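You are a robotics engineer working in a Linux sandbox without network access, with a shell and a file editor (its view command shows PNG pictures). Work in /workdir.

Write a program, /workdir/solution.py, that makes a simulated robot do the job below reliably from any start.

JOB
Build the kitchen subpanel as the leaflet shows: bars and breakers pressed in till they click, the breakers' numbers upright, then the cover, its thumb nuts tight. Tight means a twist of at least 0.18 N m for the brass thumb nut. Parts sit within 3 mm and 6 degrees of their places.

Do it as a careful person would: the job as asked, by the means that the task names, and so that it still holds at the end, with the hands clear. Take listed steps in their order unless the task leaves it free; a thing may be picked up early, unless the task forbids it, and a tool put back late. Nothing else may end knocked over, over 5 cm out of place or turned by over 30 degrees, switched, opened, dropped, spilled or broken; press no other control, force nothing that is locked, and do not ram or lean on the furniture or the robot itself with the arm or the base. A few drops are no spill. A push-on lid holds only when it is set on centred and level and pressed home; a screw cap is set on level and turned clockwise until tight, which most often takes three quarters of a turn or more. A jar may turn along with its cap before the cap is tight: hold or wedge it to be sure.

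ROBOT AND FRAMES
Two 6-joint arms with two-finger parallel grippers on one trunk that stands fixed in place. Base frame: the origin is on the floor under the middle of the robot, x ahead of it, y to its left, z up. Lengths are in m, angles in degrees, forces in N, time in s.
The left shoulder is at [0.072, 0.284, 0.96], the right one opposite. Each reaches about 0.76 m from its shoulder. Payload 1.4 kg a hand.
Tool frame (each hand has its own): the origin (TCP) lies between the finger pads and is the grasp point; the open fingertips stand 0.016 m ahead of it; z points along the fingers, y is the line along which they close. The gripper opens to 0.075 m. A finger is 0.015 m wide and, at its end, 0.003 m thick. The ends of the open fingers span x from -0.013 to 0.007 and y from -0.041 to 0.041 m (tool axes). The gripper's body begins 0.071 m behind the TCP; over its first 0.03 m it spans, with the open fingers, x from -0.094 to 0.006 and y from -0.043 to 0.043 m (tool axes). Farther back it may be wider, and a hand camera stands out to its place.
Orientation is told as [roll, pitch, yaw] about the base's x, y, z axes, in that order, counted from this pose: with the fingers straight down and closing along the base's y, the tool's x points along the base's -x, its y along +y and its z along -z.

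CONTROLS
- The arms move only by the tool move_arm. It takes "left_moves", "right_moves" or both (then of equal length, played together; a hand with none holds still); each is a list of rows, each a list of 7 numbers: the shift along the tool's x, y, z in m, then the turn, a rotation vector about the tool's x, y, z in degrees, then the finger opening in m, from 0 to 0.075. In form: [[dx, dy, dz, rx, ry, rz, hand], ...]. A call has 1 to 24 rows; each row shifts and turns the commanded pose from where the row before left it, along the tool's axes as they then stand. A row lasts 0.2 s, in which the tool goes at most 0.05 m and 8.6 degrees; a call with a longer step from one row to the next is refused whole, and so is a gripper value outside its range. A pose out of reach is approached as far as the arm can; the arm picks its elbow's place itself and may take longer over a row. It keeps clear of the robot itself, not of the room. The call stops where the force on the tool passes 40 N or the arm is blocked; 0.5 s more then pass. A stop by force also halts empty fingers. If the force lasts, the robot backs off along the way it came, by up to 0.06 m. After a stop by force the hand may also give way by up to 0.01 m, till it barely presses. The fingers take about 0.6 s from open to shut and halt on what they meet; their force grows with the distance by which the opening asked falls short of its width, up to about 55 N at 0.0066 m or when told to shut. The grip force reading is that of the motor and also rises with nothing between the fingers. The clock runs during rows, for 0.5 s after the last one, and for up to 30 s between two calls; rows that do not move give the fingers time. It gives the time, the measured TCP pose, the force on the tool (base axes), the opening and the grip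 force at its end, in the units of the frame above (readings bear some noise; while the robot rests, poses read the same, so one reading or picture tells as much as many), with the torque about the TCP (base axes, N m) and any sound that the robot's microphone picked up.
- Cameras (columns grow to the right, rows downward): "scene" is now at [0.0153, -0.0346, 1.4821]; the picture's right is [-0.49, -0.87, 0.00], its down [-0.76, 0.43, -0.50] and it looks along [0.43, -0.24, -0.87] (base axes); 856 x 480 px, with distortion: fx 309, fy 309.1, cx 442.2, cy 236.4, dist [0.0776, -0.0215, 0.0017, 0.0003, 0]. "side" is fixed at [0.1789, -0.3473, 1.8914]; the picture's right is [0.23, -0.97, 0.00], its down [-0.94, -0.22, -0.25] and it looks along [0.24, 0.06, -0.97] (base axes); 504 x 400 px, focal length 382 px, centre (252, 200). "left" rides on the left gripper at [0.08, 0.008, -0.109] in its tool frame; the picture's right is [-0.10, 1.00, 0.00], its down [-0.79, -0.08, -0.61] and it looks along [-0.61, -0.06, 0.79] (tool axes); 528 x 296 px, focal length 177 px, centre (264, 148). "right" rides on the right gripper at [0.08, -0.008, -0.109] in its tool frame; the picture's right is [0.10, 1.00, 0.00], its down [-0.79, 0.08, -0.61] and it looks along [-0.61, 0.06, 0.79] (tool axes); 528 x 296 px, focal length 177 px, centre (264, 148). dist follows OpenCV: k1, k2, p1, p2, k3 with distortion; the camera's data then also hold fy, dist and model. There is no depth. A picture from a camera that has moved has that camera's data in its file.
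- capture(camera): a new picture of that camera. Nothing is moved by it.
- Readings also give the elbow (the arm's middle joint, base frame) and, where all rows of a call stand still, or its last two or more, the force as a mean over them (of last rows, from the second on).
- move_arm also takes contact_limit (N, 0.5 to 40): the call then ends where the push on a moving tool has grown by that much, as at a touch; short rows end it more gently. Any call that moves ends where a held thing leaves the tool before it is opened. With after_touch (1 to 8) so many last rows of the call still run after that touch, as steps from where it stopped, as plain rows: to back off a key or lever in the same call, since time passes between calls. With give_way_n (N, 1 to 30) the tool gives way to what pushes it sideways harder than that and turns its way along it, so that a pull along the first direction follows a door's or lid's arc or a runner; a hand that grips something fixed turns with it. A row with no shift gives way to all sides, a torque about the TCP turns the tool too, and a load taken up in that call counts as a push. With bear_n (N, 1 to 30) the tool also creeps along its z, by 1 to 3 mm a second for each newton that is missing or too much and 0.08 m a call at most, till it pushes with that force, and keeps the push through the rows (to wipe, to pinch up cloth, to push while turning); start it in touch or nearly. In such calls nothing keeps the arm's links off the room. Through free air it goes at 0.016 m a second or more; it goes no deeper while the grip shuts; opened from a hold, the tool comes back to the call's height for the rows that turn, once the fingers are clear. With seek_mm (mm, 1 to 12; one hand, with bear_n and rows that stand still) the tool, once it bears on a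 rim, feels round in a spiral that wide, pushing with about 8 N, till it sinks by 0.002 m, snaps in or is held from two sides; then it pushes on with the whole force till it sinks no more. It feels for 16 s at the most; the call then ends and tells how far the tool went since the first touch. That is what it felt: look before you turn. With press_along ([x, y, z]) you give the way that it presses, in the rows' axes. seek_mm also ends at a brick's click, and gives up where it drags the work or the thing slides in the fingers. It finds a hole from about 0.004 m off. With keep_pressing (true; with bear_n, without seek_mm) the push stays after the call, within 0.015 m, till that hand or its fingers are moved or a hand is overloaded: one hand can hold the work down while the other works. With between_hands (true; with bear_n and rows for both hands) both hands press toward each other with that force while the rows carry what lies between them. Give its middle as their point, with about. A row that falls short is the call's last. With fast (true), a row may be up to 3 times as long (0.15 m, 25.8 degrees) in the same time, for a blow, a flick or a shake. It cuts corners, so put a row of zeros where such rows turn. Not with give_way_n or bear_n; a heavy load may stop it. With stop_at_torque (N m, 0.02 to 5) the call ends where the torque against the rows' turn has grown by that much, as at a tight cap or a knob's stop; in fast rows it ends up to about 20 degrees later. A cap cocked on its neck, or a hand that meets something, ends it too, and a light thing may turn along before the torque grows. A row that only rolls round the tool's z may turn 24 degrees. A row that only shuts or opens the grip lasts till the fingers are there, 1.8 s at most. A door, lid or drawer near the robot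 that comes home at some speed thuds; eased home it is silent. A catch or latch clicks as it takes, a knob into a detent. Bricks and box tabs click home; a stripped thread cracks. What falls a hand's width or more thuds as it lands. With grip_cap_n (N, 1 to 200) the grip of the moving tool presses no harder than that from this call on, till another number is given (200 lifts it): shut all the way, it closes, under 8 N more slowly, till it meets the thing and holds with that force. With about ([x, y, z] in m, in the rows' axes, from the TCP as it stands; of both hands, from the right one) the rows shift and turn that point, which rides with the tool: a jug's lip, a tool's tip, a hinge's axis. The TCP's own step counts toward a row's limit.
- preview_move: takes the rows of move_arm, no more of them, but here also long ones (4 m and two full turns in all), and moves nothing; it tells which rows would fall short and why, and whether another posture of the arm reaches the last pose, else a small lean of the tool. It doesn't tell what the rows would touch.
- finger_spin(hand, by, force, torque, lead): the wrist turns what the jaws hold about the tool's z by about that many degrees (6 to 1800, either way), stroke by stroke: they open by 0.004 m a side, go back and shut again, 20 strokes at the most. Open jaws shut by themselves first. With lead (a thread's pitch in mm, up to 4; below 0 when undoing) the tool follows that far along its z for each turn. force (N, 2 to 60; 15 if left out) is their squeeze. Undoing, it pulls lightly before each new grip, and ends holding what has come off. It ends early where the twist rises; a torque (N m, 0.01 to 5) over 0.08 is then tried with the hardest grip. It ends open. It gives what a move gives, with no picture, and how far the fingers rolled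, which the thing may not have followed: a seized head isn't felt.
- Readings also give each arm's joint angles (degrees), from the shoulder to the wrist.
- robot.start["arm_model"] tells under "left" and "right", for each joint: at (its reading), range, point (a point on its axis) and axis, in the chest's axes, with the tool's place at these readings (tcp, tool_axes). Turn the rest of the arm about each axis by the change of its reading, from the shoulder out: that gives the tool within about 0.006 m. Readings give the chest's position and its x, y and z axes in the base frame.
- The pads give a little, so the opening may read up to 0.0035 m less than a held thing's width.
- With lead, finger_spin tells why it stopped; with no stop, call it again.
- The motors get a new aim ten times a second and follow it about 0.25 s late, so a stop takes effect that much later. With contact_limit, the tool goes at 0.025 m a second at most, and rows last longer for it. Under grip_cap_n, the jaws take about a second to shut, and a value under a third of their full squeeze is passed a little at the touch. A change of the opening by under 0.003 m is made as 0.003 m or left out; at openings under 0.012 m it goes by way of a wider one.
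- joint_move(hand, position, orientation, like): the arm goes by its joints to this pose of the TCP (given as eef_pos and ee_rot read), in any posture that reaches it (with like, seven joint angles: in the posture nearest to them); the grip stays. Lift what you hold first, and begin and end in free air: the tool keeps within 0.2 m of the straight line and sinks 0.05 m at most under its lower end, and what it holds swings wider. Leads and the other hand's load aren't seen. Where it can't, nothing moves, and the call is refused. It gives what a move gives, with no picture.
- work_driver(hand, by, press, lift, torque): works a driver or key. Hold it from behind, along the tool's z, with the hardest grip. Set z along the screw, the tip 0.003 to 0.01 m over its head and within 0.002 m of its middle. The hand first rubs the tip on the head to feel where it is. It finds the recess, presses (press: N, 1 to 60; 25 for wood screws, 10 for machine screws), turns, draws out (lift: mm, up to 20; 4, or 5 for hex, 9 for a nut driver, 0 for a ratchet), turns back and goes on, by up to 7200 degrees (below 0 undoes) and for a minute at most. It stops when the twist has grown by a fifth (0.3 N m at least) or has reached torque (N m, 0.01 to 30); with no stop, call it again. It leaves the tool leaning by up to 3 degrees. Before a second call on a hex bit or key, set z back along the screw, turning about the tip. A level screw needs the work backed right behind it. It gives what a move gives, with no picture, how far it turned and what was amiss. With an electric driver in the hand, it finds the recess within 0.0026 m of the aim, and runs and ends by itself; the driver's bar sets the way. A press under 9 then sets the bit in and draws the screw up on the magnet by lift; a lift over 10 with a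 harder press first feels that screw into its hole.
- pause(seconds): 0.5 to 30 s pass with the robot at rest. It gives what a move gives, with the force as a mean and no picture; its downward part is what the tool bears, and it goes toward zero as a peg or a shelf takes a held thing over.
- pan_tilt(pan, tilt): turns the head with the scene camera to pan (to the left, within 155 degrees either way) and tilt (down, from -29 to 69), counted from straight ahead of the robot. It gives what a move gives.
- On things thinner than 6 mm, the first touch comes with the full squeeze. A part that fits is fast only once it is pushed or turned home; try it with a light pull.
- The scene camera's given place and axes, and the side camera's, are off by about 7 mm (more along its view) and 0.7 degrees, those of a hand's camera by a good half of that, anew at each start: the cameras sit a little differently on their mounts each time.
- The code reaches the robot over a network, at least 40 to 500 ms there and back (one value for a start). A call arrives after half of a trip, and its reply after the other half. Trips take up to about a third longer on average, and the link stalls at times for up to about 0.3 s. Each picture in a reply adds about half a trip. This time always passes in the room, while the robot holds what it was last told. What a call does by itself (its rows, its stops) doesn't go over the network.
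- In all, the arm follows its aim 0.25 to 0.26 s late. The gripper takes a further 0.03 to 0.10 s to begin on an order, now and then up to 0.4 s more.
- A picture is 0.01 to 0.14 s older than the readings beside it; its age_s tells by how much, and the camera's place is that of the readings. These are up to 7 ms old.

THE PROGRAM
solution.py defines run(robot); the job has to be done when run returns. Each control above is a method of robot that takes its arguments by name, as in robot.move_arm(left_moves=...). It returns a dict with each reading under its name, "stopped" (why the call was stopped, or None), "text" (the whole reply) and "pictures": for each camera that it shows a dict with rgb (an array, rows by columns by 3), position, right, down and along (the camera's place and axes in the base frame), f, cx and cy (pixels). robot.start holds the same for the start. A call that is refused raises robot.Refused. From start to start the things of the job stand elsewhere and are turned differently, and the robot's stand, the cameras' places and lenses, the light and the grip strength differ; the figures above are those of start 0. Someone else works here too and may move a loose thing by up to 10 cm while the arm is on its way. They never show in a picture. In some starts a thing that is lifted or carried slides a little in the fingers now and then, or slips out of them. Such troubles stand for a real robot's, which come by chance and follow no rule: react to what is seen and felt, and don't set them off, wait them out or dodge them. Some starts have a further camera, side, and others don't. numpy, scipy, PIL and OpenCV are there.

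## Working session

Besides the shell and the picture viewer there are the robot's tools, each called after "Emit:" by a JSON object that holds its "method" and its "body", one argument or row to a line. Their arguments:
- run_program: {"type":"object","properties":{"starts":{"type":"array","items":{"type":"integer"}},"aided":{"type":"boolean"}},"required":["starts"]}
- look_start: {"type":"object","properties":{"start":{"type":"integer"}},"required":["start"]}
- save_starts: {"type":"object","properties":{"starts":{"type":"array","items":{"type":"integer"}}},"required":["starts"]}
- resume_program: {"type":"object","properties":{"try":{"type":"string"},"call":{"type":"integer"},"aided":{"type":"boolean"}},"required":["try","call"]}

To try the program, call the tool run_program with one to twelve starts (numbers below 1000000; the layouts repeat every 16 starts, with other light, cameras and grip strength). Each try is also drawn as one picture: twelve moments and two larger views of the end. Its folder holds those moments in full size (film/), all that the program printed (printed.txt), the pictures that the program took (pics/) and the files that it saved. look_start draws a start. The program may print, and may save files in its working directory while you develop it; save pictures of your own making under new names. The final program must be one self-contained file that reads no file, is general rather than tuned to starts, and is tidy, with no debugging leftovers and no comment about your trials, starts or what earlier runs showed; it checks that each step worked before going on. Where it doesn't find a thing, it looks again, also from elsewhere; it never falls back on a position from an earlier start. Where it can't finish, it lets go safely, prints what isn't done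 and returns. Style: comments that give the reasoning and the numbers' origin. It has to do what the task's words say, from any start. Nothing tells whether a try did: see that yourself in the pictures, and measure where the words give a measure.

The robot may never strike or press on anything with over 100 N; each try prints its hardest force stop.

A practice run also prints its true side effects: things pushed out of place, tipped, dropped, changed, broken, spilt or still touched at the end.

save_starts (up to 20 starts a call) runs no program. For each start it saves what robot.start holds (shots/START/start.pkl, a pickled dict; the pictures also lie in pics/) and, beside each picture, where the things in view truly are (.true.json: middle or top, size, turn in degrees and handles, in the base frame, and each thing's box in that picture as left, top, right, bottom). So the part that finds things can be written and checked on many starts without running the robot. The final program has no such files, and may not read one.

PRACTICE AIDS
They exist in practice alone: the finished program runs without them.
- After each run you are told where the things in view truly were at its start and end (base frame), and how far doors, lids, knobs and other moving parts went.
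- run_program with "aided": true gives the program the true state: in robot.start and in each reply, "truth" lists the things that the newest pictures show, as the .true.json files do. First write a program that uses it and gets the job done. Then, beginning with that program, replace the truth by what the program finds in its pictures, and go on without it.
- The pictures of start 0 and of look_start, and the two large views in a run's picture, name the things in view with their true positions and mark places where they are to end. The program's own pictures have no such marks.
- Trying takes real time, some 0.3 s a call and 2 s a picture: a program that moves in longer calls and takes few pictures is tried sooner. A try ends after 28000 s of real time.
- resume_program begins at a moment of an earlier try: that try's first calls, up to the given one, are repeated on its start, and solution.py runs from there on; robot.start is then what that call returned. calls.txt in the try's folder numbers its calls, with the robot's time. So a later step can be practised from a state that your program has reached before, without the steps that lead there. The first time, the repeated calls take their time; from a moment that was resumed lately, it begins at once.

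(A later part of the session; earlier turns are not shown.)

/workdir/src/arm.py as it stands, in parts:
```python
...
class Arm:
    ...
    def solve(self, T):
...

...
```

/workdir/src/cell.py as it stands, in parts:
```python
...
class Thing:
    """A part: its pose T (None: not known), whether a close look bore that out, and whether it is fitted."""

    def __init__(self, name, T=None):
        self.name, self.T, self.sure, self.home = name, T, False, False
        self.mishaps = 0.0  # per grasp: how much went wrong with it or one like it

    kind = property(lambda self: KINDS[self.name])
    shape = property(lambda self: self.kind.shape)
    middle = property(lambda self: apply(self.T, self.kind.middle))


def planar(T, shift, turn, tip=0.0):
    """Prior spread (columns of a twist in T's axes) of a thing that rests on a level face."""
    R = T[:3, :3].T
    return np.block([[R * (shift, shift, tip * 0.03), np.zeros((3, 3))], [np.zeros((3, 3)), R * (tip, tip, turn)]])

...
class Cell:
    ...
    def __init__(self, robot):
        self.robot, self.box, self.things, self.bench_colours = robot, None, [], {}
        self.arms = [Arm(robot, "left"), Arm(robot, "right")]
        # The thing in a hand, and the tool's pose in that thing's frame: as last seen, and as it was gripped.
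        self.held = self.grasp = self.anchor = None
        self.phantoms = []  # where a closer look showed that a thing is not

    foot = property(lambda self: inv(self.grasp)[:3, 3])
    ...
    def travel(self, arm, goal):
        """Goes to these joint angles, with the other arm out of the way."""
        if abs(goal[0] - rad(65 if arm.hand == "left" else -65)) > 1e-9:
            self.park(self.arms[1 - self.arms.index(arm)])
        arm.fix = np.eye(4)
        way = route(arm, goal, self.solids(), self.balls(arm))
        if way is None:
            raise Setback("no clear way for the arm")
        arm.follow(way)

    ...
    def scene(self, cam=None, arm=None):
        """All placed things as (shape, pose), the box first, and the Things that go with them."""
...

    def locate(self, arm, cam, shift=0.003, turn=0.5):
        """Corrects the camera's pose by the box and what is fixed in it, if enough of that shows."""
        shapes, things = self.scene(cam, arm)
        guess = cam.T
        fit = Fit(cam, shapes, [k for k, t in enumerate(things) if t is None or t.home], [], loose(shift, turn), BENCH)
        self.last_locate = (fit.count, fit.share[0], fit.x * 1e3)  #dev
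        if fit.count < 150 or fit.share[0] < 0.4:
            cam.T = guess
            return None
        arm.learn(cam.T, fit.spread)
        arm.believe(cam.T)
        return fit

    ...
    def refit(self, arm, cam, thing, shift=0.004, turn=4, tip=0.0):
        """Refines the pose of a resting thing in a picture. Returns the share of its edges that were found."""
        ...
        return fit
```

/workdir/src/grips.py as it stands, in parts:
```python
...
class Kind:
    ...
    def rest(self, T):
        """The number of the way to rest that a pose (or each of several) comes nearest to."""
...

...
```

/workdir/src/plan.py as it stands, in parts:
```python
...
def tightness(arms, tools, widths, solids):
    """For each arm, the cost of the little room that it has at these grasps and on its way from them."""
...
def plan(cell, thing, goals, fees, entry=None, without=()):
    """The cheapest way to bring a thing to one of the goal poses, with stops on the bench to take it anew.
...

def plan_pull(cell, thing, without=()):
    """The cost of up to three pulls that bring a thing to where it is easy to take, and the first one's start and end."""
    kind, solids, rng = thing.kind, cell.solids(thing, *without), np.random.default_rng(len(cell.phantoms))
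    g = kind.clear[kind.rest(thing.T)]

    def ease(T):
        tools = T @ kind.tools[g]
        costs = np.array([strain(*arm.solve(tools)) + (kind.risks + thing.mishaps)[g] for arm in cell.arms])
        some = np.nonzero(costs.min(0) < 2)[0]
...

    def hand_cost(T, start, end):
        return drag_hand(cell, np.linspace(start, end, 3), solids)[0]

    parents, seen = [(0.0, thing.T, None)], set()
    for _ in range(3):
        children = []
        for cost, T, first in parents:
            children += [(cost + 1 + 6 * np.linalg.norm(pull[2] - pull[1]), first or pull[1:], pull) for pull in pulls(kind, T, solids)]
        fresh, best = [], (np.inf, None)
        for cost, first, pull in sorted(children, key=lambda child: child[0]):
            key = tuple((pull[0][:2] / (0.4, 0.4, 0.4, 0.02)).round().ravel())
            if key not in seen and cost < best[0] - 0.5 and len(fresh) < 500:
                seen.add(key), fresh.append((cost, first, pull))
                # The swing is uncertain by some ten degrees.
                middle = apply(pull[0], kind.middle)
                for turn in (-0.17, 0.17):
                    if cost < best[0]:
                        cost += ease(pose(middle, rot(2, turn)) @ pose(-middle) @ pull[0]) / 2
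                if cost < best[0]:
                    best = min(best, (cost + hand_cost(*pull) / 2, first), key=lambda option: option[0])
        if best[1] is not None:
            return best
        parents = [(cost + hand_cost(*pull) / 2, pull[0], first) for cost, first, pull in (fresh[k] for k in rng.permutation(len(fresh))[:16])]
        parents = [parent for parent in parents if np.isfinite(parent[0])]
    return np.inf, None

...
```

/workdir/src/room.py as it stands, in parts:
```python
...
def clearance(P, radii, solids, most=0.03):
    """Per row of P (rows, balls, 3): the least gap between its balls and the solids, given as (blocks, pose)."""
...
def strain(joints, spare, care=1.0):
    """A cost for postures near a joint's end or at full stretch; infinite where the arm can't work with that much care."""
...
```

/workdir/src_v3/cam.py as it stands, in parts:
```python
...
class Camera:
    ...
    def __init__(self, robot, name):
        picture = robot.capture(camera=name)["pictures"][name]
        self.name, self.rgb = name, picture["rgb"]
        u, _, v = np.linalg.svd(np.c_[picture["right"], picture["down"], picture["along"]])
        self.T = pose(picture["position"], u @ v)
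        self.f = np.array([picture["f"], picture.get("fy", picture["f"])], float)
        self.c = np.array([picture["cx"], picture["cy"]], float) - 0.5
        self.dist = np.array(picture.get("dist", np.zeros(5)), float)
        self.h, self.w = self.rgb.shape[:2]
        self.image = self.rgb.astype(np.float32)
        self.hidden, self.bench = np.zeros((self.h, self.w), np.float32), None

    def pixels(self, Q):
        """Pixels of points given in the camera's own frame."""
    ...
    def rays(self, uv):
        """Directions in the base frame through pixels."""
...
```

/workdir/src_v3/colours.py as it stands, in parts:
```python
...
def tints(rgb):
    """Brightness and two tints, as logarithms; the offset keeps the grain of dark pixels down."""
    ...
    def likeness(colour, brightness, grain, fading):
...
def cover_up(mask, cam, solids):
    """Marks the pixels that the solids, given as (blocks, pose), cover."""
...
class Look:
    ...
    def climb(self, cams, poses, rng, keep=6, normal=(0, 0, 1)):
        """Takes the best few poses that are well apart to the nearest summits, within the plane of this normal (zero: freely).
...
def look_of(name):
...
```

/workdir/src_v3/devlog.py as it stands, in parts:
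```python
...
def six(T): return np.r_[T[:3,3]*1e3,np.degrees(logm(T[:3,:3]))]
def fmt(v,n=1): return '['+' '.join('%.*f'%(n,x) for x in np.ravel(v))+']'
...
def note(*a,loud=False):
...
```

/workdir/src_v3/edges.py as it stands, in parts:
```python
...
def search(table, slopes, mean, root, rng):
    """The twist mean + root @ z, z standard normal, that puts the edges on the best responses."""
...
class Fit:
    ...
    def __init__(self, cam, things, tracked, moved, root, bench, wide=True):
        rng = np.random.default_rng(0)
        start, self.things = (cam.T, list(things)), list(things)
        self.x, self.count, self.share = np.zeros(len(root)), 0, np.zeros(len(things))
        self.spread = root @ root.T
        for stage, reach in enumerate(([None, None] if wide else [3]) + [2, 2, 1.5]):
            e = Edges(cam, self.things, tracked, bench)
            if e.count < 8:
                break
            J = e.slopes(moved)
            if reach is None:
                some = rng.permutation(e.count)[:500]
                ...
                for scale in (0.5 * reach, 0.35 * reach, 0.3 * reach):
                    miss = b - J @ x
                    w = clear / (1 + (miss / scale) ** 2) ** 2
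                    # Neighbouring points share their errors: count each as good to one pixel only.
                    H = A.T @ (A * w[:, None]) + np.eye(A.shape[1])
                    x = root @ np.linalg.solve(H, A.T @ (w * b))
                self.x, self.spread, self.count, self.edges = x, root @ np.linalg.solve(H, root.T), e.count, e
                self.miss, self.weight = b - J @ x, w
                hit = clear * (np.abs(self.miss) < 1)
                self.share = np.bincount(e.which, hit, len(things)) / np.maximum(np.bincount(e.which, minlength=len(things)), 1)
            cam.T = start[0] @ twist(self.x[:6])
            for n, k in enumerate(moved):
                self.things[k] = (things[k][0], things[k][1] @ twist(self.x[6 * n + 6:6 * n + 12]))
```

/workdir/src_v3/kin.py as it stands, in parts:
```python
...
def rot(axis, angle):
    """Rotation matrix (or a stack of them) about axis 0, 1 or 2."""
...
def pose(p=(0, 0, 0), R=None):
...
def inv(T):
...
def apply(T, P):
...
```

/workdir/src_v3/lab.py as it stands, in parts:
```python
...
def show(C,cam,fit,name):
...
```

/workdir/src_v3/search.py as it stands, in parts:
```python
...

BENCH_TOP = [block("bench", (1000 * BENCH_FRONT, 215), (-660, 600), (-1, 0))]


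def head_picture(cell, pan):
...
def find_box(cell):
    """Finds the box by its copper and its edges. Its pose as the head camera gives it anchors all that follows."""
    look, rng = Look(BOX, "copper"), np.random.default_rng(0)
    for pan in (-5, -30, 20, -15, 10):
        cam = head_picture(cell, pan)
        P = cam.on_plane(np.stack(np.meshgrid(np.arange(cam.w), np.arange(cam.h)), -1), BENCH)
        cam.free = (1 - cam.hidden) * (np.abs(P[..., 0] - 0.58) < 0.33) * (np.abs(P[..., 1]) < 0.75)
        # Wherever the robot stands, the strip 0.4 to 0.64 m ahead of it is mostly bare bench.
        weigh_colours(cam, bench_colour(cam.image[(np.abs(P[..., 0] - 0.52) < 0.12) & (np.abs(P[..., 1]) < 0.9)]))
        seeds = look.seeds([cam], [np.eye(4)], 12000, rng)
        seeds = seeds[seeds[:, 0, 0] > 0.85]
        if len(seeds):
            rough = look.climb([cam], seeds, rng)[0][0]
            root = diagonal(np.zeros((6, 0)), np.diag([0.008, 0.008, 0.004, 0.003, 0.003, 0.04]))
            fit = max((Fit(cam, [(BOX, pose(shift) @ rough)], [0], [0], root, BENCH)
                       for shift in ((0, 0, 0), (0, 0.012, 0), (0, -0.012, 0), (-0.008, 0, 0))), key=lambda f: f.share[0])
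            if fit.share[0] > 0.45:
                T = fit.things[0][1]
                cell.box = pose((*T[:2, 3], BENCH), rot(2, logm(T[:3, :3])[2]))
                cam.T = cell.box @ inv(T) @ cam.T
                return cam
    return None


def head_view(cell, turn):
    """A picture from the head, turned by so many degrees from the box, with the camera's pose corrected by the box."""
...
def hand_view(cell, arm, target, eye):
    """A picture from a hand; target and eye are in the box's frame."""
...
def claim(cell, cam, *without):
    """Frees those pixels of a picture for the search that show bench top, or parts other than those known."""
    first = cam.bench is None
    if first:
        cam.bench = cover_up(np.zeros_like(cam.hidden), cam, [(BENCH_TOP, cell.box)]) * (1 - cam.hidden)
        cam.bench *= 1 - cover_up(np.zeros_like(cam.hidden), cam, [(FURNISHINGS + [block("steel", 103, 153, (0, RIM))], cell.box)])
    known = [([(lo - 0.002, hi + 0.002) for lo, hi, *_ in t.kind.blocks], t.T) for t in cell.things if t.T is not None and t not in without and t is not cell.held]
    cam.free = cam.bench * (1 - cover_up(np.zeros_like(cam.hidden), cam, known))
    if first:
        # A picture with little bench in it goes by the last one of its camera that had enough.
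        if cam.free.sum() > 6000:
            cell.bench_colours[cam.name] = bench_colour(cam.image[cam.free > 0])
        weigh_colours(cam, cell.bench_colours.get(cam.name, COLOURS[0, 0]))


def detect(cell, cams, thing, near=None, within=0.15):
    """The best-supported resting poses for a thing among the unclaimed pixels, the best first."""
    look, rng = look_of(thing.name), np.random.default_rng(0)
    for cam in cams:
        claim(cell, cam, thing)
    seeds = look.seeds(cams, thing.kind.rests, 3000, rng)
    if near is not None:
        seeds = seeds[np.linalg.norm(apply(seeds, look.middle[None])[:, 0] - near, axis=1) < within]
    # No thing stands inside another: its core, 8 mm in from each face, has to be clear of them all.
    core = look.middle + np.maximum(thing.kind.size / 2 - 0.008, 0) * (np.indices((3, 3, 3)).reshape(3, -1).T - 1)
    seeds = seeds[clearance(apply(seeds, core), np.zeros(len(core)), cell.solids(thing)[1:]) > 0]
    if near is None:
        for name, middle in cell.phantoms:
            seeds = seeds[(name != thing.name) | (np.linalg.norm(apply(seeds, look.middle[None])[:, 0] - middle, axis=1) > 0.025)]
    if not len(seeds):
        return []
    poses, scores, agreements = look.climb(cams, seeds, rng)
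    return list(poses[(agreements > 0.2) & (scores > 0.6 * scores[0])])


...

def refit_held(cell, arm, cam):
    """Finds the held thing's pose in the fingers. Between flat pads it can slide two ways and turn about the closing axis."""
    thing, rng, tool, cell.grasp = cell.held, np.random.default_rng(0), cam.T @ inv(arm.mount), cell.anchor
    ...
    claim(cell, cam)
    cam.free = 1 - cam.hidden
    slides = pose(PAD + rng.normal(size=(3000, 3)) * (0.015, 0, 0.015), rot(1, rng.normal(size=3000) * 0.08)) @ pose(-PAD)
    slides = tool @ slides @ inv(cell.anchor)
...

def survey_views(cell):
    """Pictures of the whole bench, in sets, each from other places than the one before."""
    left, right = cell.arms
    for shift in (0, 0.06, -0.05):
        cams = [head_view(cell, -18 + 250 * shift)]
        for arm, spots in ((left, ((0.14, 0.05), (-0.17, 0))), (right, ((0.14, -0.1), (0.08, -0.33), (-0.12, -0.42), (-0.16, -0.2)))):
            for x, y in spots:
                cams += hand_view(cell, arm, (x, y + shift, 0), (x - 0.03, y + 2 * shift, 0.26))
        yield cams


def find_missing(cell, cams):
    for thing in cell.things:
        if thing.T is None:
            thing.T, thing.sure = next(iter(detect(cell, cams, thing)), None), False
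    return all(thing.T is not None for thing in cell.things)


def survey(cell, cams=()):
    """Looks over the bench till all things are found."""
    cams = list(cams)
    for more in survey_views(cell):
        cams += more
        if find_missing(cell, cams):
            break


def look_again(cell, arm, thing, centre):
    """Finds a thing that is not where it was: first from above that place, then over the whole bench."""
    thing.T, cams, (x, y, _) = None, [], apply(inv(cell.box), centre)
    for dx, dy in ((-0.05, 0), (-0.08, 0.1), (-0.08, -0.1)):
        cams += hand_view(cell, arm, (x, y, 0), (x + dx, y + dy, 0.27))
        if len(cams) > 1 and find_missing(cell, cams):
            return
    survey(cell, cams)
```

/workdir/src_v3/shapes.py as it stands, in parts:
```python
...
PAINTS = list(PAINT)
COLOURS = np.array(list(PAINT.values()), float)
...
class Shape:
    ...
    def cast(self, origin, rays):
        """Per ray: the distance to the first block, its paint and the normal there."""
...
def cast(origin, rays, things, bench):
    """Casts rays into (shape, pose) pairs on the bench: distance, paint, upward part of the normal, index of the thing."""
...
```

```bash
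cd /workdir; cat src/colours.py; cat sol_drag.py; cat nn.py mm.py tplan.py
```

```text
from grips import *

def tints(rgb):
    """Brightness and two tints, as logarithms; the offset keeps the grain of dark pixels down."""
    return np.log(np.asarray(rgb, np.float32) + 6) @ np.array([[1 / 3, 1, 0], [1 / 3, -1, 1], [1 / 3, 0, -1]], np.float32)


def bench_colour(pixels):
    """The bench's colour among pixels of it and of parts: in any light it is the warmest that covers much."""
    if len(pixels) < 300:
        return COLOURS[0, 0]
    warmth = tints(pixels) @ (0, 1, 1)
    return np.median(pixels[np.abs(warmth - np.percentile(warmth, 75, method="lower")) < 0.13], 0)


def weigh_colours(cam, bench):
    """Gives the camera its odds: per pixel, for each paint on top and on a side, from -1 (surely not) to 1 (just so)."""
    seen = tints(cv2.GaussianBlur(cam.image, (0, 0), 0.6)) - tints(bench) + tints(COLOURS[0, 0])

    def likeness(colour, brightness, grain, fading):
        # Shade and glare change the brightness and how strong a tint is, but hardly which it is.
        mean = tints(colour)
        tint = mean * (0, 1, 1)
        spread = np.diag([brightness] + [grain + 0.05 * np.linalg.norm(tint)] * 2) ** 2 + fading ** 2 * np.outer(tint, tint)
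        z = (seen - mean) @ np.linalg.cholesky(np.linalg.inv(spread)).astype(np.float32)
        q = 1 / (1 + np.einsum("...k,...k", z, z) / 5)
        return (q * q) * (q * q) / np.float32(np.linalg.det(spread) ** 0.5)

    likes = np.stack([likeness(*args) for top, side in COLOURS for args in ((top, 0.25, 0.025, 0.2), (side, 0.35, 0.05, 0.25))], -1)
    likes[..., 0] = likeness(COLOURS[0, 0], 0.3, 0.015, 0.08)
    # Brass that mirrors a lamp is too bright for the camera, and pales.
    likes[..., 2 * PAINTS.index("brass")] += likeness((260, 255, 175), 0.2, 0.05, 0.4)
    # A nut's polished top is as often dark as its side is bright.
    likes[..., -2:] = 0.75 * likes[..., 2 * PAINTS.index("brass"):][..., :2].sum(2, keepdims=True)
    usual = 0.4 * likes[..., :1] + 0.6 * likes.mean(2, keepdims=True)
    cam.odds = (likes - usual) / (likes + usual)


def cover_up(mask, cam, solids):
    """Marks the pixels that the solids, given as (blocks, pose), cover."""
    corners = np.indices((2, 2, 2)).reshape(3, -1).T
    for blocks, T in solids:
        for lo, hi, *_ in blocks:
            # Long blocks go in pieces, since the lens bends their outline and a part of them may lie behind the camera.
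            cuts = ((hi - lo) / 0.16).astype(int) + 1
            cells = np.indices(cuts).reshape(3, -1).T[:, None] + corners
            Q = apply(inv(cam.T) @ T, lo + cells * (hi - lo) / cuts)
            for uv in cam.pixels(Q[Q[..., 2].max(1) > 0.02]).clip(-8000, 8000):
                cv2.fillConvexPoly(mask, cv2.convexHull((uv * 4).astype(np.int32)), 1, shift=2)
    return mask


def foremost(poses, scores, count, apart):
    """The poses with the highest scores, leaving out those nearer than apart (m) and 30 degrees to a better one."""
    best, scores = [], scores.copy()
    while len(best) < count and np.isfinite(scores.max()):
        best.append(poses[scores.argmax()])
        scores[(np.abs(poses - best[-1])[:, :3] < (0.5, 0.5, 0.5, apart)).all((1, 2))] = -np.inf
    return np.array(best)


class Look:
    """What a shape looks like from each of 218 directions: points spread evenly over its outline, with their paints.

    The first MARKS of them lie on its telltale paint."""
    MARKS, POINTS = 32, 112

    def __init__(self, shape, paint):
        self.shape, self.paint = shape, PAINTS.index(paint)
        self.middle, self.radius = (shape.low + shape.high) / 2, np.linalg.norm(shape.high - shape.low) / 2
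        self.points, self.paints = np.zeros((343, self.POINTS, 3), np.float32), np.zeros((343, self.POINTS), int)
        self.areas, self.normals = np.zeros((343, self.POINTS), np.float32), np.zeros_like(self.points)
        n = np.arange(2500)
        spiral = self.radius * np.sqrt(n / len(n))[:, None] * np.c_[np.cos(2.39996 * n), np.sin(2.39996 * n)]
        for k, cell in enumerate(np.indices((7, 7, 7)).reshape(3, -1).T - 3):
            if np.abs(cell).max() == 3:
                eye = self.middle + cell / np.linalg.norm(cell)
                rays = self.middle + spiral @ scipy.linalg.null_space(cell[None]).T - eye
                dist, paints, normals = shape.cast(eye, rays)
                for marks, span in ((True, slice(self.MARKS)), (False, slice(self.MARKS, None))):
                    hits = np.nonzero(np.isfinite(dist) & ((paints == self.paint) == marks))[0]
                    if len(hits):
                        some = hits[np.linspace(0, len(hits) - 1, len(self.paints[k, span])).astype(int)]
                        self.points[k, span], self.paints[k, span] = eye + rays[some] * dist[some, None], paints[some]
                        self.normals[k, span] = normals[some]
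                        self.areas[k, span] = np.pi * self.radius ** 2 * len(hits) / len(n) / len(some)

    def direction(self, eyes):
        v = eyes - self.middle
        return ((3 * v / np.abs(v).max(-1, keepdims=True)).round().astype(int) + 3) @ (49, 7, 1)

    def score(self, cams, poses):
        """Per pose: how much of the pictures bears it out, less what speaks against it, and how much of it is in view."""
        scores, shown = np.zeros(len(poses)), np.zeros(len(poses))
        for cam in cams:
            T = (inv(cam.T) @ poses).astype(np.float32)
            mid = apply(T, self.middle[None])[:, 0]
            near = np.nonzero((mid[:, 2] > 0.03) & (np.abs(cam.pixels(mid) - cam.c) < cam.c + 20).all(1))[0]
            k = self.direction(inv(T[near])[:, :3, 3])
            u, v = np.moveaxis((cam.pixels(apply(T[near], self.points[k])) + 0.5).astype(np.int32), -1, 0)
            inside = (u >= 0) & (u < cam.w) & (v >= 0) & (v < cam.h)
            u, v = u * inside, v * inside
            # Near pictures count for more than far ones, and the telltale paint for three times its area.
            weights = self.areas[k] * inside * cam.free[v, u] * (cam.f[0] / np.linalg.norm(mid[near], axis=1))[:, None]
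            weights[:, :self.MARKS] *= 3
            side = (self.normals[k] @ poses[near, 2, :3, None].astype(np.float32))[..., 0] < 0.5
            scores[near] += (weights * cam.odds[v, u, 2 * self.paints[k] + side]).sum(1)
            shown[near] += weights.sum(1)
        return scores, shown

    def seeds(self, cams, rests, count, rng):
        """Resting poses that put a point of the telltale paint on a pixel that looks like it."""
        masks = [cv2.morphologyEx((cam.odds[..., 2 * self.paint] * cam.free > 0.4).astype(np.uint8), cv2.MORPH_OPEN, np.ones((2, 2)))
                 for cam in cams]
        shares, found = np.sqrt([mask.sum() for mask in masks]), [np.zeros((0, 4, 4))]
        for cam, mask, share in zip(cams, masks, shares):
            if share:
                n = int(count * share / shares.sum()) + 1
                uv = rng.choice(np.argwhere(mask)[:, ::-1], n)
                T = pose((0, 0, BENCH), rot(2, rng.uniform(-np.pi, np.pi, n))) @ rng.choice(rests, n)
                k = self.direction(self.middle - (cam.rays(uv)[:, None] @ T[:, :3, :3])[:, 0])
                P = apply(T, self.points[k, rng.integers(self.MARKS, size=n)][:, None])[:, 0]
                found.append(pose(cam.on_plane(uv, P[:, 2]) - P) @ T)
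        return np.concatenate(found)

    def climb(self, cams, poses, rng, keep=6, normal=(0, 0, 1)):
        """Takes the best few poses that are well apart to the nearest summits, within the plane of this normal (zero: freely).

        Returns poses, scores and agreements."""
        along = np.outer(normal, normal)
        freedom = scipy.linalg.block_diag(np.eye(3) - along, 1.5 / self.radius * (along if along.any() else np.eye(3)))
        best = foremost(poses, self.score(cams, poses)[0], keep, self.radius / 2)
        for step in self.radius * np.array([0.16, 0.12, 0.08, 0.05, 0.03, 0.015]):
            moves = rng.normal(size=(len(best), 40, 6)) * step * (np.arange(40) > 0)[:, None] @ freedom
            mid, turns = apply(best, self.middle[None]), Rotation.from_rotvec(moves[..., 3:].reshape(-1, 3)).as_matrix()
            tried = pose(mid + moves[..., :3], turns.reshape(-1, 40, 3, 3)) @ pose(-mid) @ best[:, None]
            scores = self.score(cams, tried.reshape(-1, 4, 4))[0].reshape(len(best), -1)
            best = tried[np.arange(len(best)), scores.argmax(1)]
        scores, shown = self.score(cams, best)
        order = np.argsort(-scores)
        return best[order], scores[order], (scores / (shown + 1e-9))[order]


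TELLTALE = {"cover": "yellow", "green breaker": "green", "red breaker": "red", "blue breaker": "blue", "white breaker": "white",
            "ground bar": "brass", "neutral bar": "tin", "thumb nut": "nut"}


@functools.cache
def look_of(name):
    return Look(KINDS[name].shape, TELLTALE[name])
import sys,os,pickle,traceback
os.environ['OPENBLAS_NUM_THREADS']='1'
sys.path[:0]=['/workdir/src','/workdir']
from work import *
from tap import Tap
def tn(m):
    D.robot.capture(camera='scene')
    t=min(D.robot.truth,key=lambda t:np.linalg.norm(np.array(t['centre'])-m))
    return np.r_[np.array(t['centre'])*1e3,t['yaw'],t['tilt']]
def reach_for(cell, points):
    yaws, leans, rolls = rad(np.mgrid[-45:46:15, 0:71:7, -110:111:22].reshape(3, -1))
    options = []
    for arm in cell.arms:
        R = rot(2, np.arctan2(*(points.mean(0) - BASE[arm.hand])[1::-1]) + yaws) @ rot(1, -leans) @ rot(2, rolls) @ DOWN
        low = FINGERS[((R @ FINGERS[:, :3].T)[:, 2] - FINGERS[:, 3]).argmin(1)]
        tips = low[:, :3] - low[:, 3:4] * R[:, 2]
        tools = pose(points[:, None] - (R @ tips[..., None])[..., 0], R)
        cost = strain(*arm.solve(tools)).max(0) + strain(*arm.solve(lookout(tools[0]))) / 4 + leans + 200 * (0.016 - tips[:, 2])
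        ok = np.nonzero(np.isfinite(cost))[0]
        if len(ok):
            cost[ok] += crowding(hand_gap(up(tools[:, ok], 0.005).reshape(-1, 4, 4), 0.0, cell.solids()).reshape(-1, len(ok)).min(0))
        options.append((cost.min(), arm, tools[:, cost.argmin()], tips[cost.argmin()]))
    return min(options, key=lambda option: option[0])
def drag(cell,thing,p,d,force):
    """p: offset from the top's middle in the thing's frame, d: world shift"""
    def pts():
        P=apply(thing.T,thing.kind.middle+p);P[2]=BENCH+np.abs(thing.T[2,:3])@thing.kind.size
        return P+np.outer((0,.5,1),d)
    cost,arm,tools,tip=reach_for(cell,pts())
    if not np.isfinite(cost): return note('no reach')
    arm.grip(0);cell.travel(arm,arm.solve(lookout(tools[0]))[0])
    old=pts();look_closely(cell,arm,thing);tools=pose(pts()-old)@tools
    before=tn(thing.middle);T0=thing.T
    arm.settle(arm.over(tools[0],.008,tip),.002,tip,turn=.01)
    arm.push((0,0,-force),tip,arm.lower(tools[0],tip));a=arm.tool()
    arm.line(*tools[1:],speed=.04,touch=True,bend=arm.bend(force*(.5*np.array(d)/np.linalg.norm(d)-(0,0,1)),tip))
    b=arm.tool();arm.relax();arm.line(up(arm.tool(),.02),lookout(arm.tool()))
    after=tn(thing.middle+np.array(d)*.7)
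    note(thing.name,'F',force,'lever',fmt((old[0]-thing.middle)[:2]*1e3,0),'want',fmt(np.array(d[:2])*1e3,0),'tip',fmt(offset(a,b,tip)[:3]*1e3,0),'part',fmt(after-before,0),'lean %.0f a6 %.0f cost %.1f'%(np.degrees(np.arccos(-b[2,2])),np.degrees(arm.joints()[5]),cost))
    m=thing.middle;thing.T=pose(m+(after-before)[:3]*(1e-3,1e-3,0),rot(2,rad((after-before)[3])))@pose(-m)@T0
def run(robot):
    cv2.setNumThreads(1)
    D.robot=robot=Tap(robot)
    C=restore(robot,'029_start1',67)
    near=lambda x,y:min(C.things,key=lambda t:np.linalg.norm(t.middle[:2]-(x,y)))
    try:
        t=near(.669,-.238)
        for p,d,f in (((0,0,-.008),(-.05,0,0),3),((-.028,0,-.012),(0,-.04,0),3),((.028,0,-.012),(0,.04,0),3),((-.028,0,-.012),(0,-.03,0),1.5),((0,0,-.008),(-.03,-.03,0),5)): drag(C,t,np.array(p),d,f)
        t=near(.716,-.079)
        for p,d,f in (((0,0,-.004),(0,-.06,0),3),((0,0,-.004),(-.01,-.07,0),3)): drag(C,t,np.array(p),d,f)
        t=near(.351,.073)
        for p,d,f in (((0,.025,0),(-.025,0,0),2),((0,0,0),(0,.04,0),2),((0,-.025,0),(.02,.01,0),2)): drag(C,t,np.array(p),d,f)
    except Exception: note(traceback.format_exc()[-600:],loud=True)
import sys,re,glob
# nn.py run a b [regex to drop]
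run=sorted(glob.glob('runs/%s*'%sys.argv[1]))[0];a,b=int(sys.argv[2]),int(sys.argv[3]);drop=sys.argv[4] if len(sys.argv)>4 else 'saved|examine|close|align'
L=[l.rstrip() for l in open(run+'/notes.txt')]
for i,l in enumerate(L):
    w=l.split()
    if not w or not w[0].isdigit() or not a<=int(w[0])<=b or re.search(drop,l): continue
    if w[2]=='press' and i+1<len(L) and ' press ' in L[i+1]: continue
    l=re.sub(r'the arm stopped: stopped in row \d+|; the commanded pose.*| breaker|the arm was | on something outside','',l)
    print(re.sub(r' t\d+','',l,count=1)[:150])
import sys,cv2,glob
from mont import mont
# mm.py run cols scale n...
run=sorted(glob.glob('runs/%s*'%sys.argv[1]))[0];s=float(sys.argv[3])
ims=[cv2.resize(cv2.imread('%s/m/%s.jpg'%(run,n)),None,fx=s,fy=s,interpolation=cv2.INTER_AREA) for n in sys.argv[4:]]
cv2.imwrite('v/a.png',mont(ims,int(sys.argv[2])))
import sys,time,os;os.environ['OPENBLAS_NUM_THREADS']='1';sys.path[:0]=['/workdir/src']
import dev,pickle
from work import *
def load(s):
    C=pickle.load(open(f'data/{s}.det','rb'))
    for a in C.arms: a.bias[:]=0;a.fix=np.eye(4)
    for t in C.things: t.mishaps=0.
    C.phantoms=[]
    return C
if __name__=='__main__':
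 lo,hi=map(int,sys.argv[1].split(':'))
 for s in map(int,sys.argv[2:]):
    C=load(s);t0=time.time();out=[];n=0
    for k,(name,S) in enumerate(LEAFLET[:hi]):
        S=C.box@S;G=goals_for(C,name,S)
        cand=[t for t in C.things if t.name==name and not t.home and t.T is not None]
        if not cand: continue
        t=cand[0]
        if k>=lo:
          res=[plan(C,t,*G) for t in cand];i=int(np.argmin([r[0] for r in res]));t=cand[i];c,steps=res[i]
          if steps is None:
            m=apply(inv(C.box)@t.T,t.kind.middle);t1=time.time()
            c,f=plan_pull(C,t) if name!='cover' else (np.inf,None);t1=time.time()-t1
            if f is None and name!='cover': c=-plan_pull(C,t,[u for u in C.things if not u.home])[0]
            out.append('NONE %s %s at %s pull %.1f %s %.0fs'%(name,restof(t.kind,t.T),fmt(m[:2]*1e3,0),c,fmt((f[1]-f[0])[:2]*1e3,0) if f else '',t1))
          else:
            n+=len(steps)
            if c-1.5*len(steps)>3.5 or len(steps)>3 or hi-lo==1: out.append('%s %.1f %s tilt%.0f'%(name,c,desc(t,steps),np.degrees(np.arccos(min(1,steps[-1][3][2,2])))))
        t.T,t.home=S,True
    print(s,'%.0fs'%(time.time()-t0),n,out,flush=True)
```

```bash
cd /workdir; df -h . | tail -1; du -sh runs; free -m | head -2; cat dev.py | head -70; ls runs | tail -3; cat top.py
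```

```text
/dev/vda        252G  4.8G   77G   6% /
2.5G	runs
               total        used        free      shared  buff/cache   available
Mem:            3984         294        3752          13         123        3690
import sys,pickle,time
sys.path.insert(0,'/workdir/src')
from parts import *
from mont import mont
np.set_printoptions(precision=4,suppress=True,linewidth=170)
def load(run): return pickle.load(open(f'/workdir/runs/{run}/log.pkl','rb'))
def camof(e,grow=7):
    c=Camera(e['pic']);h=e['cam']
    if h in('left','right'):
        hide_gripper(c,mount(h),e['last'][h+'_gripper_width']);c.hidden=cv2.dilate(c.hidden,np.ones((grow,grow)))
    return c
def draw(c,e,s=2,crop=None,miss=None,g=.65,label=''):
    l,t,r,b=crop or (0,0,c.w,c.h)
    im=cv2.resize(c.rgb[t:b,l:r,::-1],None,fx=s,fy=s,interpolation=cv2.INTER_CUBIC);im=(255*(im/255.)**g).astype('uint8')
    for i,u in enumerate(e.uv if e is not None else []):
        col=(0,255,0) if miss is None or miss[i] else (255,0,255)
        cv2.circle(im,tuple(((u-(l,t)+.5)*s*8-4).round().astype(int)),6,col,-1,cv2.LINE_AA,3)
    cv2.putText(im,label,(5,im.shape[0]-8),0,.6,(0,255,255),2)
    return im
def good(f): return (np.abs(f.miss)<1)&(f.weight>.15)
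def refine(make,G,views,fixed=(),rounds=4,step=.003,prior=2.,reach=2.5,others=None):
    """views: list of [cam,T] ; make(G)->blocks ; adjusts params and camera poses"""
    keys=[k for k in G if k not in fixed];G=dict(G)
    for it in range(rounds):
        B=make(G);S=Shape(B,step);d=[]
        for k in keys:
            B2=make({**G,k:G[k]+.01});d.append((np.array([b[0] for b in B2])-S.lo,np.array([b[1] for b in B2])-S.hi))
        H=np.eye(len(keys))/prior**2;g=np.zeros(len(keys));sh=[]
        for c,T in views:
            f=Fit(c,[(S,T)],[0],[],np.diag([.002]*3+[.01]*3),T[2,3]-.2 if others else .73,wide=False)
            if f.count<30: continue
            e=Edges(c,[(S,T)],[0],T[2,3]-.2 if others else .73);J=e.slopes([0]);off,cl=e.peaks(reach if it<rounds-2 else 1.5)
            u=(e.P-S.lo[e.owner])/(S.hi-S.lo)[e.owner]
            Jp=np.stack([((a[e.owner]*(1-u)+b[e.owner]*u)*J[:,6:9]).sum(1)/.01 for a,b in d],1)
            w=cl/(1+(off/(1.5 if it<rounds-2 else .7))**2);Jc=J[:,:6]
            M=np.linalg.inv(Jc.T@(Jc*w[:,None])+np.eye(6)*1e2);X=Jp.T@(Jc*w[:,None])
            H+=Jp.T@(Jp*w[:,None])-X@M@X.T;g+=Jp.T@(w*off)-X@M@(Jc.T@(w*off));sh.append(f.share[0])
        dx=np.linalg.solve(H,g)
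        for k,v in zip(keys,dx): G[k]=round(G[k]+float(v),2)
    print(np.mean(sh),G);print({k:round(float(s),2) for k,s in zip(keys,np.sqrt(np.diag(np.linalg.inv(H)))) if s>.15})
    return G
import glob
def runof(start,k=-1): return sorted(glob.glob(f'/workdir/runs/*_start{start}'))[k]
def tape(run):
    out=[];f=open((run if run[0]=='/' else sorted(glob.glob(f'/workdir/runs/{run}*'))[0])+'/log.pk','rb')
    while True:
        try: out.append(pickle.load(f))
        except Exception: return out
class Replay:
    def __init__(s,e): s.e=e
    def capture(s,camera): return dict(pictures={camera:s.e['pic']})
def relook(run,cellno,n,T=None):
    """cell, arm and located camera for picture n of a run"""
    import work
    C=pickle.load(open(sorted(glob.glob(f'/workdir/runs/{run}*'))[0]+f'/c/{cellno}.cell','rb'))
    e=[e for e in (T or tape(run)) if e['call']=='capture' and e['n']==n][0];arm=C.arms[e['cam']=='right']
    arm.robot=Replay(e);arm.take(e['last']);arm.fix=np.eye(4);cam=arm.picture();C.locate(arm,cam,.005,1)
    return C,arm,cam
035_start1
036_start1
037_start1
import sys;sys.path[:0]=['/workdir/src','/workdir']
from work import *
K=620
def px(P): P=np.atleast_2d(P);return np.c_[(0.46-P[:,1])*K,(0.80-P[:,0])*K].round().astype(np.int32)
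CO=np.indices((2,2,2)).reshape(3,-1).T
def topview(C,label='',extra=()):
    im=np.full((int(.52*K),int(1.06*K),3),235,np.uint8)
    def blocks(bl,T,col=None,fill=True):
        for b in sorted(bl,key=lambda b:apply(T,b[0]+CO*(b[1]-b[0]))[:,2].max()):
            h=cv2.convexHull(px(apply(T,b[0]+CO*(b[1]-b[0]))))
            if fill: cv2.fillConvexPoly(im,h,col or tuple(COLOURS[b[2],0][::-1]))
            else: cv2.polylines(im,[h],True,col,1)
    blocks(FURNISHINGS,C.box,(200,215,225));blocks(BOX_SOLID,C.box)
    for b in BASE.values():
        for r in (.5,.6,.7): cv2.circle(im,tuple(px(b)[0]),int(r*K),(170,170,170),1)
    for t in C.things:
        if t.T is not None and t is not C.held: blocks(t.kind.blocks,t.T);blocks(t.kind.blocks,t.T,(0,0,0),False)
    for t,T in extra: blocks(t.kind.blocks,T,(255,0,255),False)
    cv2.putText(im,label,(5,25),0,.8,(0,0,200),2);im[-1]=0;im[:,-1]=0
    return im
if __name__=='__main__':
    from tplan import load
    from mont import mont
    cv2.imwrite('v/a.png',mont([topview(load(s),s) for s in sys.argv[1:]],3))
```

```bash
cd /workdir; cp -r src src_v4; python - <<'E'
import re
def sub(f,a,b,n=1):
    s=open('src/'+f).read();assert s.count(a)>=1,(f,a);open('src/'+f,'w').write(s.replace(a,b) if n==0 else s.replace(a,b,n))
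# ---- colours: lighter odds, occlusion and explained pixels
s=open('src/colours.py').read()
a=s.index('def weigh_colours');b=s.index('def cover_up')
s=s[:a]+'''def likeness(seen, colour, brightness, grain, fading):
    """How likely these tints are for a colour. Shade and glare change brightness and a tint's strength, but hardly which it is."""
    mean = tints(colour)
    tint = mean * (0, 1, 1)
    spread = np.diag([brightness] + [grain + 0.05 * np.linalg.norm(tint)] * 2) ** 2 + fading ** 2 * np.outer(tint, tint)
    z = (seen - mean) @ np.linalg.cholesky(np.linalg.inv(spread)).astype(np.float32)
    q = 1 / (1 + np.einsum("...k,...k", z, z) / 5)
    return (q * q) * (q * q) / np.float32(np.linalg.det(spread) ** 0.5)


def weigh_colours(cam, bench):
    """Gives the camera its odds: per pixel, for each paint on top and on a side, from -1 (surely not) to 1 (just so)."""
    picture = tints(cv2.GaussianBlur(cam.image, (0, 0), 0.6)) - tints(bench) + tints(COLOURS[0, 0])
    cam.odds = np.zeros((cam.h, cam.w, 2 * len(PAINTS)), np.float16)
    for seen, odds in zip(np.array_split(picture, 8), np.array_split(cam.odds, 8)):
        likes = np.stack([likeness(seen, *args) for top, side in COLOURS for args in ((top, 0.25, 0.025, 0.2), (side, 0.35, 0.05, 0.25))], -1)
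        likes[..., 0] = likeness(seen, COLOURS[0, 0], 0.3, 0.015, 0.08)
        # Brass that mirrors a lamp is too bright for the camera, and pales.
        likes[..., 2 * PAINTS.index("brass")] += likeness(seen, (260, 255, 175), 0.2, 0.05, 0.4)
        # A nut's polished top is as often dark as its side is bright.
        likes[..., -2:] = 0.75 * likes[..., 2 * PAINTS.index("brass"):][..., :2].sum(2, keepdims=True)
        usual = 0.4 * likes[..., :1] + 0.6 * likes.mean(2, keepdims=True)
        odds[:] = (likes - usual) / (likes + usual)


'''+s[b:]
s=s.replace('from grips import *\n\ndef','from grips import *\n\n\ndef')
open('src/colours.py','w').write(s)
sub('colours.py','''            u, v = np.moveaxis((cam.pixels(apply(T[near], self.points[k])) + 0.5).astype(np.int32), -1, 0)
            inside = (u >= 0) & (u < cam.w) & (v >= 0) & (v < cam.h)
            u, v = u * inside, v * inside
''','''            Q = apply(T[near], self.points[k])
            u, v = np.moveaxis((cam.pixels(Q) + 0.5).astype(np.int32), -1, 0)
            inside = (u >= 0) & (u < cam.w) & (v >= 0) & (v < cam.h)
            u, v = u * inside, v * inside
''')
sub('colours.py','''weights = self.areas[k] * inside * cam.free[v, u] *''','''weights = self.areas[k] * inside * (Q[..., 2] < cam.free[v, u]) *''')
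sub('colours.py','''(weights * cam.odds[v, u, 2 * self.paints[k] + side]).sum(1)''','''(weights * (cam.odds[v, u, 2 * self.paints[k] + side] - cam.explained[v, u])).sum(1)''')
sub('colours.py','''(cam.odds[..., 2 * self.paint] * cam.free > 0.4).astype(np.uint8), cv2.MORPH_OPEN, np.ones((2, 2)))
                 for cam in cams]''','''((cam.odds[..., 2 * self.paint] - cam.explained > 0.4) & (cam.free > 0)).astype(np.uint8),
                                  cv2.MORPH_OPEN, np.ones((2, 2))) for cam in cams]''')
sub('cam.py','''        self.hidden, self.bench = np.zeros((self.h, self.w), np.float32), None
''','''        # Per pixel: whether the robot hides it, to what depth a part may be sought there, and how well known things explain it.
        self.hidden, self.free, self.explained = np.zeros((3, self.h, self.w), np.float32)
        self.bench = self.odds = None
''')
sub('cam.py','''        self.image = self.rgb.astype(np.float32)
''','''        self.image = self.rgb.astype(np.float32)
''')
sub('search.py','''cam.free = (1 - cam.hidden) * (np.abs''','''cam.free = FAR * (1 - cam.hidden) * (np.abs''')
sub('search.py','''(-660, 600), (-1, 0))]
''','''(-660, 600), (-1, 0))]
FAR = 9.0
''')
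sub('search.py','''    cam.free = cam.bench * (1 - cover_up(np.zeros_like(cam.hidden), cam, known))
''','''    cam.free, cam.explained = FAR * cam.bench * (1 - cover_up(np.zeros_like(cam.hidden), cam, known)), np.zeros_like(cam.hidden)
''')
sub('search.py','if cam.free.sum() > 6000:','if np.count_nonzero(cam.free) > 6000:')
sub('search.py','''    cam.free = 1 - cam.hidden
''','''    cam.free = FAR * (1 - cam.hidden)
''')
s=open('src/search.py').read()
a=s.index('def detect');b=s.index('def refit_held')
s=s[:a]+'''def explain(cam, shapes, v, u):
    """For these pixels: the depth of the scene of known things, and the odds of the paint that it has there."""
    depth, paint, up, _ = cast(cam.T[:3, 3], cam.rays(np.c_[u, v]), shapes, BENCH)
    # Bench in deep shade looks like a side of it.
    return depth, np.maximum(cam.odds[v, u, 2 * paint + (up < 0.5)], np.where(paint == 0, cam.odds[v, u, 1], -1)).astype(float)


def claim_all(cell, cam, thing):
    """Frees for the search also what lies in or on the box and the known things."""
    claim(cell, cam, thing)
    shapes = [s for s, t in zip(*cell.scene()) if t is not thing]
    empty = np.zeros_like(cam.hidden)
    mask = cover_up(empty.copy(), cam, [(BENCH_TOP, cell.box)]) * (1 - cover_up(empty, cam, [(FURNISHINGS, cell.box)])) * (1 - cam.hidden)
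    for v, u in np.array_split(np.array(np.nonzero(mask)), 24, 1):
        depth, odds = explain(cam, shapes, v, u)
        cam.free[v, u], cam.explained[v, u] = depth + 0.002, np.maximum(odds, 0)
    # The known things' outlines are uncertain by a pixel.
    cam.explained = cv2.dilate(cam.explained, np.ones((2, 2)))


def detect(cell, cams, thing, near=None, within=0.15, askew=False):
    """The best-supported poses for a thing, the best first: resting on the bench, or with askew tilted and up to 8 cm higher."""
    look, rests, rng = look_of(thing.name), thing.kind.rests, np.random.default_rng(0)
    for cam in cams:
        (claim_all if askew else claim)(cell, cam, thing)
    if askew:
        tilts = Rotation.from_rotvec(rng.normal(size=(3000, 3)) * rng.uniform(0, 0.5, (3000, 1))).as_matrix()
        rests = pose(rng.uniform(0, 0.08, (3000, 1)) * (0, 0, 1), tilts) @ rng.choice(rests, 3000)
    seeds = look.seeds(cams, rests, 15000 if askew else 3000, rng)
    if near is not None:
        seeds = seeds[np.linalg.norm(apply(seeds, look.middle[None])[:, 0] - near, axis=1) < within]
    # No thing stands inside another: its core, 8 mm in from each face, has to be clear of them all.
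    core = look.middle + np.maximum(thing.kind.size / 2 - 0.008, 0) * (np.indices((3, 3, 3)).reshape(3, -1).T - 1)
    seeds = seeds[clearance(apply(seeds, core), np.zeros(len(core)), cell.solids(thing)[1:]) > -0.008 * askew]
    if near is None:
        for name, middle in cell.phantoms:
            seeds = seeds[(name != thing.name) | (np.linalg.norm(apply(seeds, look.middle[None])[:, 0] - middle, axis=1) > 0.025)]
    if not len(seeds):
        return []
    poses, scores, agreements = look.climb(cams, seeds, rng)
    for keep in (24, 6) if askew else ():
        seeds = np.concatenate([poses, seeds])
        poses, scores, agreements = look.climb(cams, seeds, rng, keep, (0, 0, 0))
    return list(poses[(agreements > (0.1 if askew else 0.2)) & (scores > 0.6 * scores[0])])


def weigh_poses(cell, arm, cam, thing, poses):
    """Draws the scene pixel by pixel with the thing at each pose.

    Returns per pose: by how much it beats the scene without the thing, per pixel of it, and the number of those pixels."""
    mask = cover_up(np.zeros_like(cam.hidden), cam, [([(thing.shape.low, thing.shape.high)], T) for T in poses]) * (1 - cam.hidden)
    step = int(mask.sum() / 4000) + 1
    v, u = np.argwhere(mask)[::step].T
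    behind, without = explain(cam, [s for s, t in zip(*cell.scene(cam, arm)) if t is not thing], v, u)
    rows = []
    for T in poses:
        dist, paint, up, which = cast(cam.T[:3, 3], cam.rays(np.c_[u, v]), [(thing.shape, T)], BENCH)
        front = (which == 0) & (dist < behind)
        rows.append((step * (cam.odds[v, u, 2 * paint + (up < 0.5)] - without)[front].sum(), step * front.sum()))
    return np.array(rows, float).T


def examine(cell, arm, cam, thing, reach=0.02):
    """Sets a thing's pose by a close picture, trying it also the other way round. Returns whether it is there."""
    claim(cell, cam, thing)
    old = thing.T
    poses = [old] + ([] if thing.sure else detect(cell, [cam], thing, thing.middle, reach)[:3])
    found = []
    for T in poses:
        for flip in (0, np.pi) if "breaker" in thing.name and not thing.sure else (0,):
            thing.T = T @ pose((0, 0, 0), rot(2, flip))
            fit = cell.refit(arm, cam, thing, tip=0 if thing.resting else 5)
            found.append((thing.T, fit.share.max()))
    gains, areas = weigh_poses(cell, arm, cam, thing, [T for T, _ in found])
    shares = np.array([share for _, share in found])
    k = (gains / (areas.max() + 1) + shares).argmax()
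    note("examine", thing.name, fmt(gains / (areas + 1), 2), fmt(areas[k], 0), fmt(shares, 2), k, fmt(six(inv(old) @ found[k][0]), 0))  #dev
    show(cell, cam, [found[k][0]], thing)  #dev
    thing.sure = areas[k] > 150 and shares[k] > 0.3 and gains[k] / areas[k] + 2 * shares[k] > 1.1
    thing.T = found[k][0] if thing.sure else old
    return thing.sure


'''+s[b:]
a=s.index('def survey_views')
s=s[:a]+'''def survey_views(cell):
    """Pictures of the whole bench, in sets, each from other places than the one before."""
    left, right = cell.arms
    for shift in (0, 0.06, -0.05):
        cams = [head_view(cell, -18 + 250 * shift)]
        for arm, spots in ((left, ((0.14, 0.05), (-0.17, 0))), (right, ((0.14, -0.1), (0.08, -0.33), (-0.12, -0.42), (-0.16, -0.2)))):
            for x, y in spots:
                cams += hand_view(cell, arm, (x, y + shift, 0), (x - 0.03, y + 2 * shift, 0.26))
        yield cams


def find_missing(cell, cams):
    """Looks in the pictures for each thing whose pose isn't known. One that has strayed may also lie askew or in the box."""
    for thing in cell.things:
        if thing.T is None:
            poses = detect(cell, cams, thing)[:1]
            if thing.strayed:
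                askew = detect(cell, cams, thing, askew=True)[:2]
                # With three more ways to move, a pose askew always fits a little better.
                handicaps = [1.2] * len(poses) + [1] * len(askew)
                poses += askew
                if poses:
                    gains, areas = sum(weigh_poses(cell, None, cam, thing, poses) for cam in cams)
                    note("strayed", thing.name, fmt(gains, 0), fmt(areas, 0), [fmt(six(inv(cell.box) @ T), 0) for T in poses])  #dev
                    k = (gains * handicaps).argmax()
                    poses = [poses[k]] * int(gains[k] > 0.25 * areas[k])
            thing.T, thing.sure = next(iter(poses), None), False
            for cam in cams[-1:] if thing.strayed and poses else (): show(cell, cam, poses, thing)  #dev
    return all(thing.T is not None for thing in cell.things)


def survey(cell, cams=()):
    """Looks over the bench till all things are found."""
    cams = list(cams)
    for more in survey_views(cell):
        cams = cams[-12:] + more
        if find_missing(cell, cams):
            break


def look_again(cell, arm, thing, centre):
    """Finds a thing that is not where it was: first from above that place, then over the whole bench."""
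    thing.T, thing.strayed, cams, (x, y, _) = None, True, [], apply(inv(cell.box), centre)
    for dx, dy in ((-0.03, 0), (-0.08, 0.1), (-0.08, -0.1)):
        cams += hand_view(cell, arm, (x, y, 0), (x + dx, y + dy, 0.27))
    find_missing(cell, cams)
    if thing.T is None:
        survey(cell, cams)
'''
open('src/search.py','w').write(s)
sub('cell.py','''        self.name, self.T, self.sure, self.home = name, T, False, False
''','''        self.name, self.T, self.sure, self.home = name, T, False, False
        self.strayed = False  # it has once been lost
''')
sub('cell.py','''    middle = property(lambda self: apply(self.T, self.kind.middle))
''','''    middle = property(lambda self: apply(self.T, self.kind.middle))

    @property
    def resting(self):
        """Whether it lies flat on the bench."""
        return np.abs((self.T - up(self.kind.rests[self.kind.rest(self.T)], BENCH))[2] / (1, 1, 1, 0.04)).max() < 0.03
''')
sub('cell.py','''        self.held = self.grasp = self.anchor = None
''','''        self.held = self.grasp = self.anchor = None
        self.arm, self.origin = self.arms[0], None  # the arm that moved last, and where it took the thing
''')
sub('cell.py','''        arm.fix = np.eye(4)
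        way = route''','''        self.arm, arm.fix = arm, np.eye(4)
        way = route''')
sub('cell.py','''        self.last_locate = (fit.count, fit.share[0], fit.x * 1e3)  #dev
        if fit.count < 150 or fit.share[0] < 0.4:''','''        self.last_locate = (fit.count, max(fit.share[0], fit.borne), fit.x * 1e3, fit.share[0], fit.borne)  #dev
        if fit.count < 150 or max(fit.share[0], fit.borne) < 0.4:''')
sub('edges.py','''self.x, self.count, self.share = np.zeros(len(root)), 0, np.zeros(len(things))''','''# The share of each thing's edges, and of them all, that the picture bears out.
        self.x, self.count, self.share, self.borne = np.zeros(len(root)), 0, np.zeros(len(things)), 0.0''')
sub('edges.py','''                hit = clear * (np.abs(self.miss) < 1)
''','''                hit = clear * (np.abs(self.miss) < 1)
                self.borne = hit.mean()
''')
# ---- plan: ease as its own function, whole pulls returned
s=open('src/plan.py').read()
a=s.index('def plan_pull');b=s.index('    def hand_cost')
s=s[:a]+'''def effort(cell, thing, T, solids):
    """The cost of the easiest grasp on a thing that rests at T."""
    kind = thing.kind
    g = kind.clear[kind.rest(T)]
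    tools = (T @ kind.turns[::len(kind.turns) // 8 + 1, None] @ kind.tools[g]).reshape(-1, 4, 4)
    widths, risks = (np.resize(v[g], len(tools)) for v in (kind.widths, kind.risks + thing.mishaps))
    costs = np.array([strain(*arm.solve(tools)) + risks for arm in cell.arms])
    some = np.nonzero(costs.min(0) < 4)[0]
    return (costs[:, some] + tightness(cell.arms, tools[some], widths[some], solids)).min() if len(some) else np.inf


def plan_pull(cell, thing, without=()):
    """The cost of up to three pulls that bring a thing to where it is easy to take, and the first of them."""
    kind, solids, rng = thing.kind, cell.solids(thing, *without), np.random.default_rng(int(cell.arm.reply["t"]))

'''+s[b:]
s=s.replace("first or pull[1:], pull)","first or pull, pull)").replace("cost += ease(pose(middle, rot(2, turn)) @ pose(-middle) @ pull[0]) / 2","cost += effort(cell, thing, pose(middle, rot(2, turn)) @ pose(-middle) @ pull[0], solids) / 2")
open('src/plan.py','w').write(s)
E
grep -n "cam.free\|\.free" src/*.py | cut -c1-140
```

```text
src/cam.py:18:        self.hidden, self.free, self.explained = np.zeros((3, self.h, self.w), np.float32)
src/colours.py:108:            weights = self.areas[k] * inside * (Q[..., 2] < cam.free[v, u]) * (cam.f[0] / np.linalg.norm(mid[near], axis=
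src/colours.py:117:        masks = [cv2.morphologyEx(((cam.odds[..., 2 * self.paint] - cam.explained > 0.4) & (cam.free > 0)).astype(np.uint
src/search.py:25:        cam.free = FAR * (1 - cam.hidden) * (np.abs(P[..., 0] - 0.58) < 0.33) * (np.abs(P[..., 1]) < 0.75)
src/search.py:69:    cam.free, cam.explained = FAR * cam.bench * (1 - cover_up(np.zeros_like(cam.hidden), cam, known)), np.zeros_like(cam.hi
src/search.py:72:        if np.count_nonzero(cam.free) > 6000:
src/search.py:73:            cell.bench_colours[cam.name] = bench_colour(cam.image[cam.free > 0])
src/search.py:92:        cam.free[v, u], cam.explained[v, u] = depth + 0.002, np.maximum(odds, 0)
src/search.py:166:    cam.free = FAR * (1 - cam.hidden)
```

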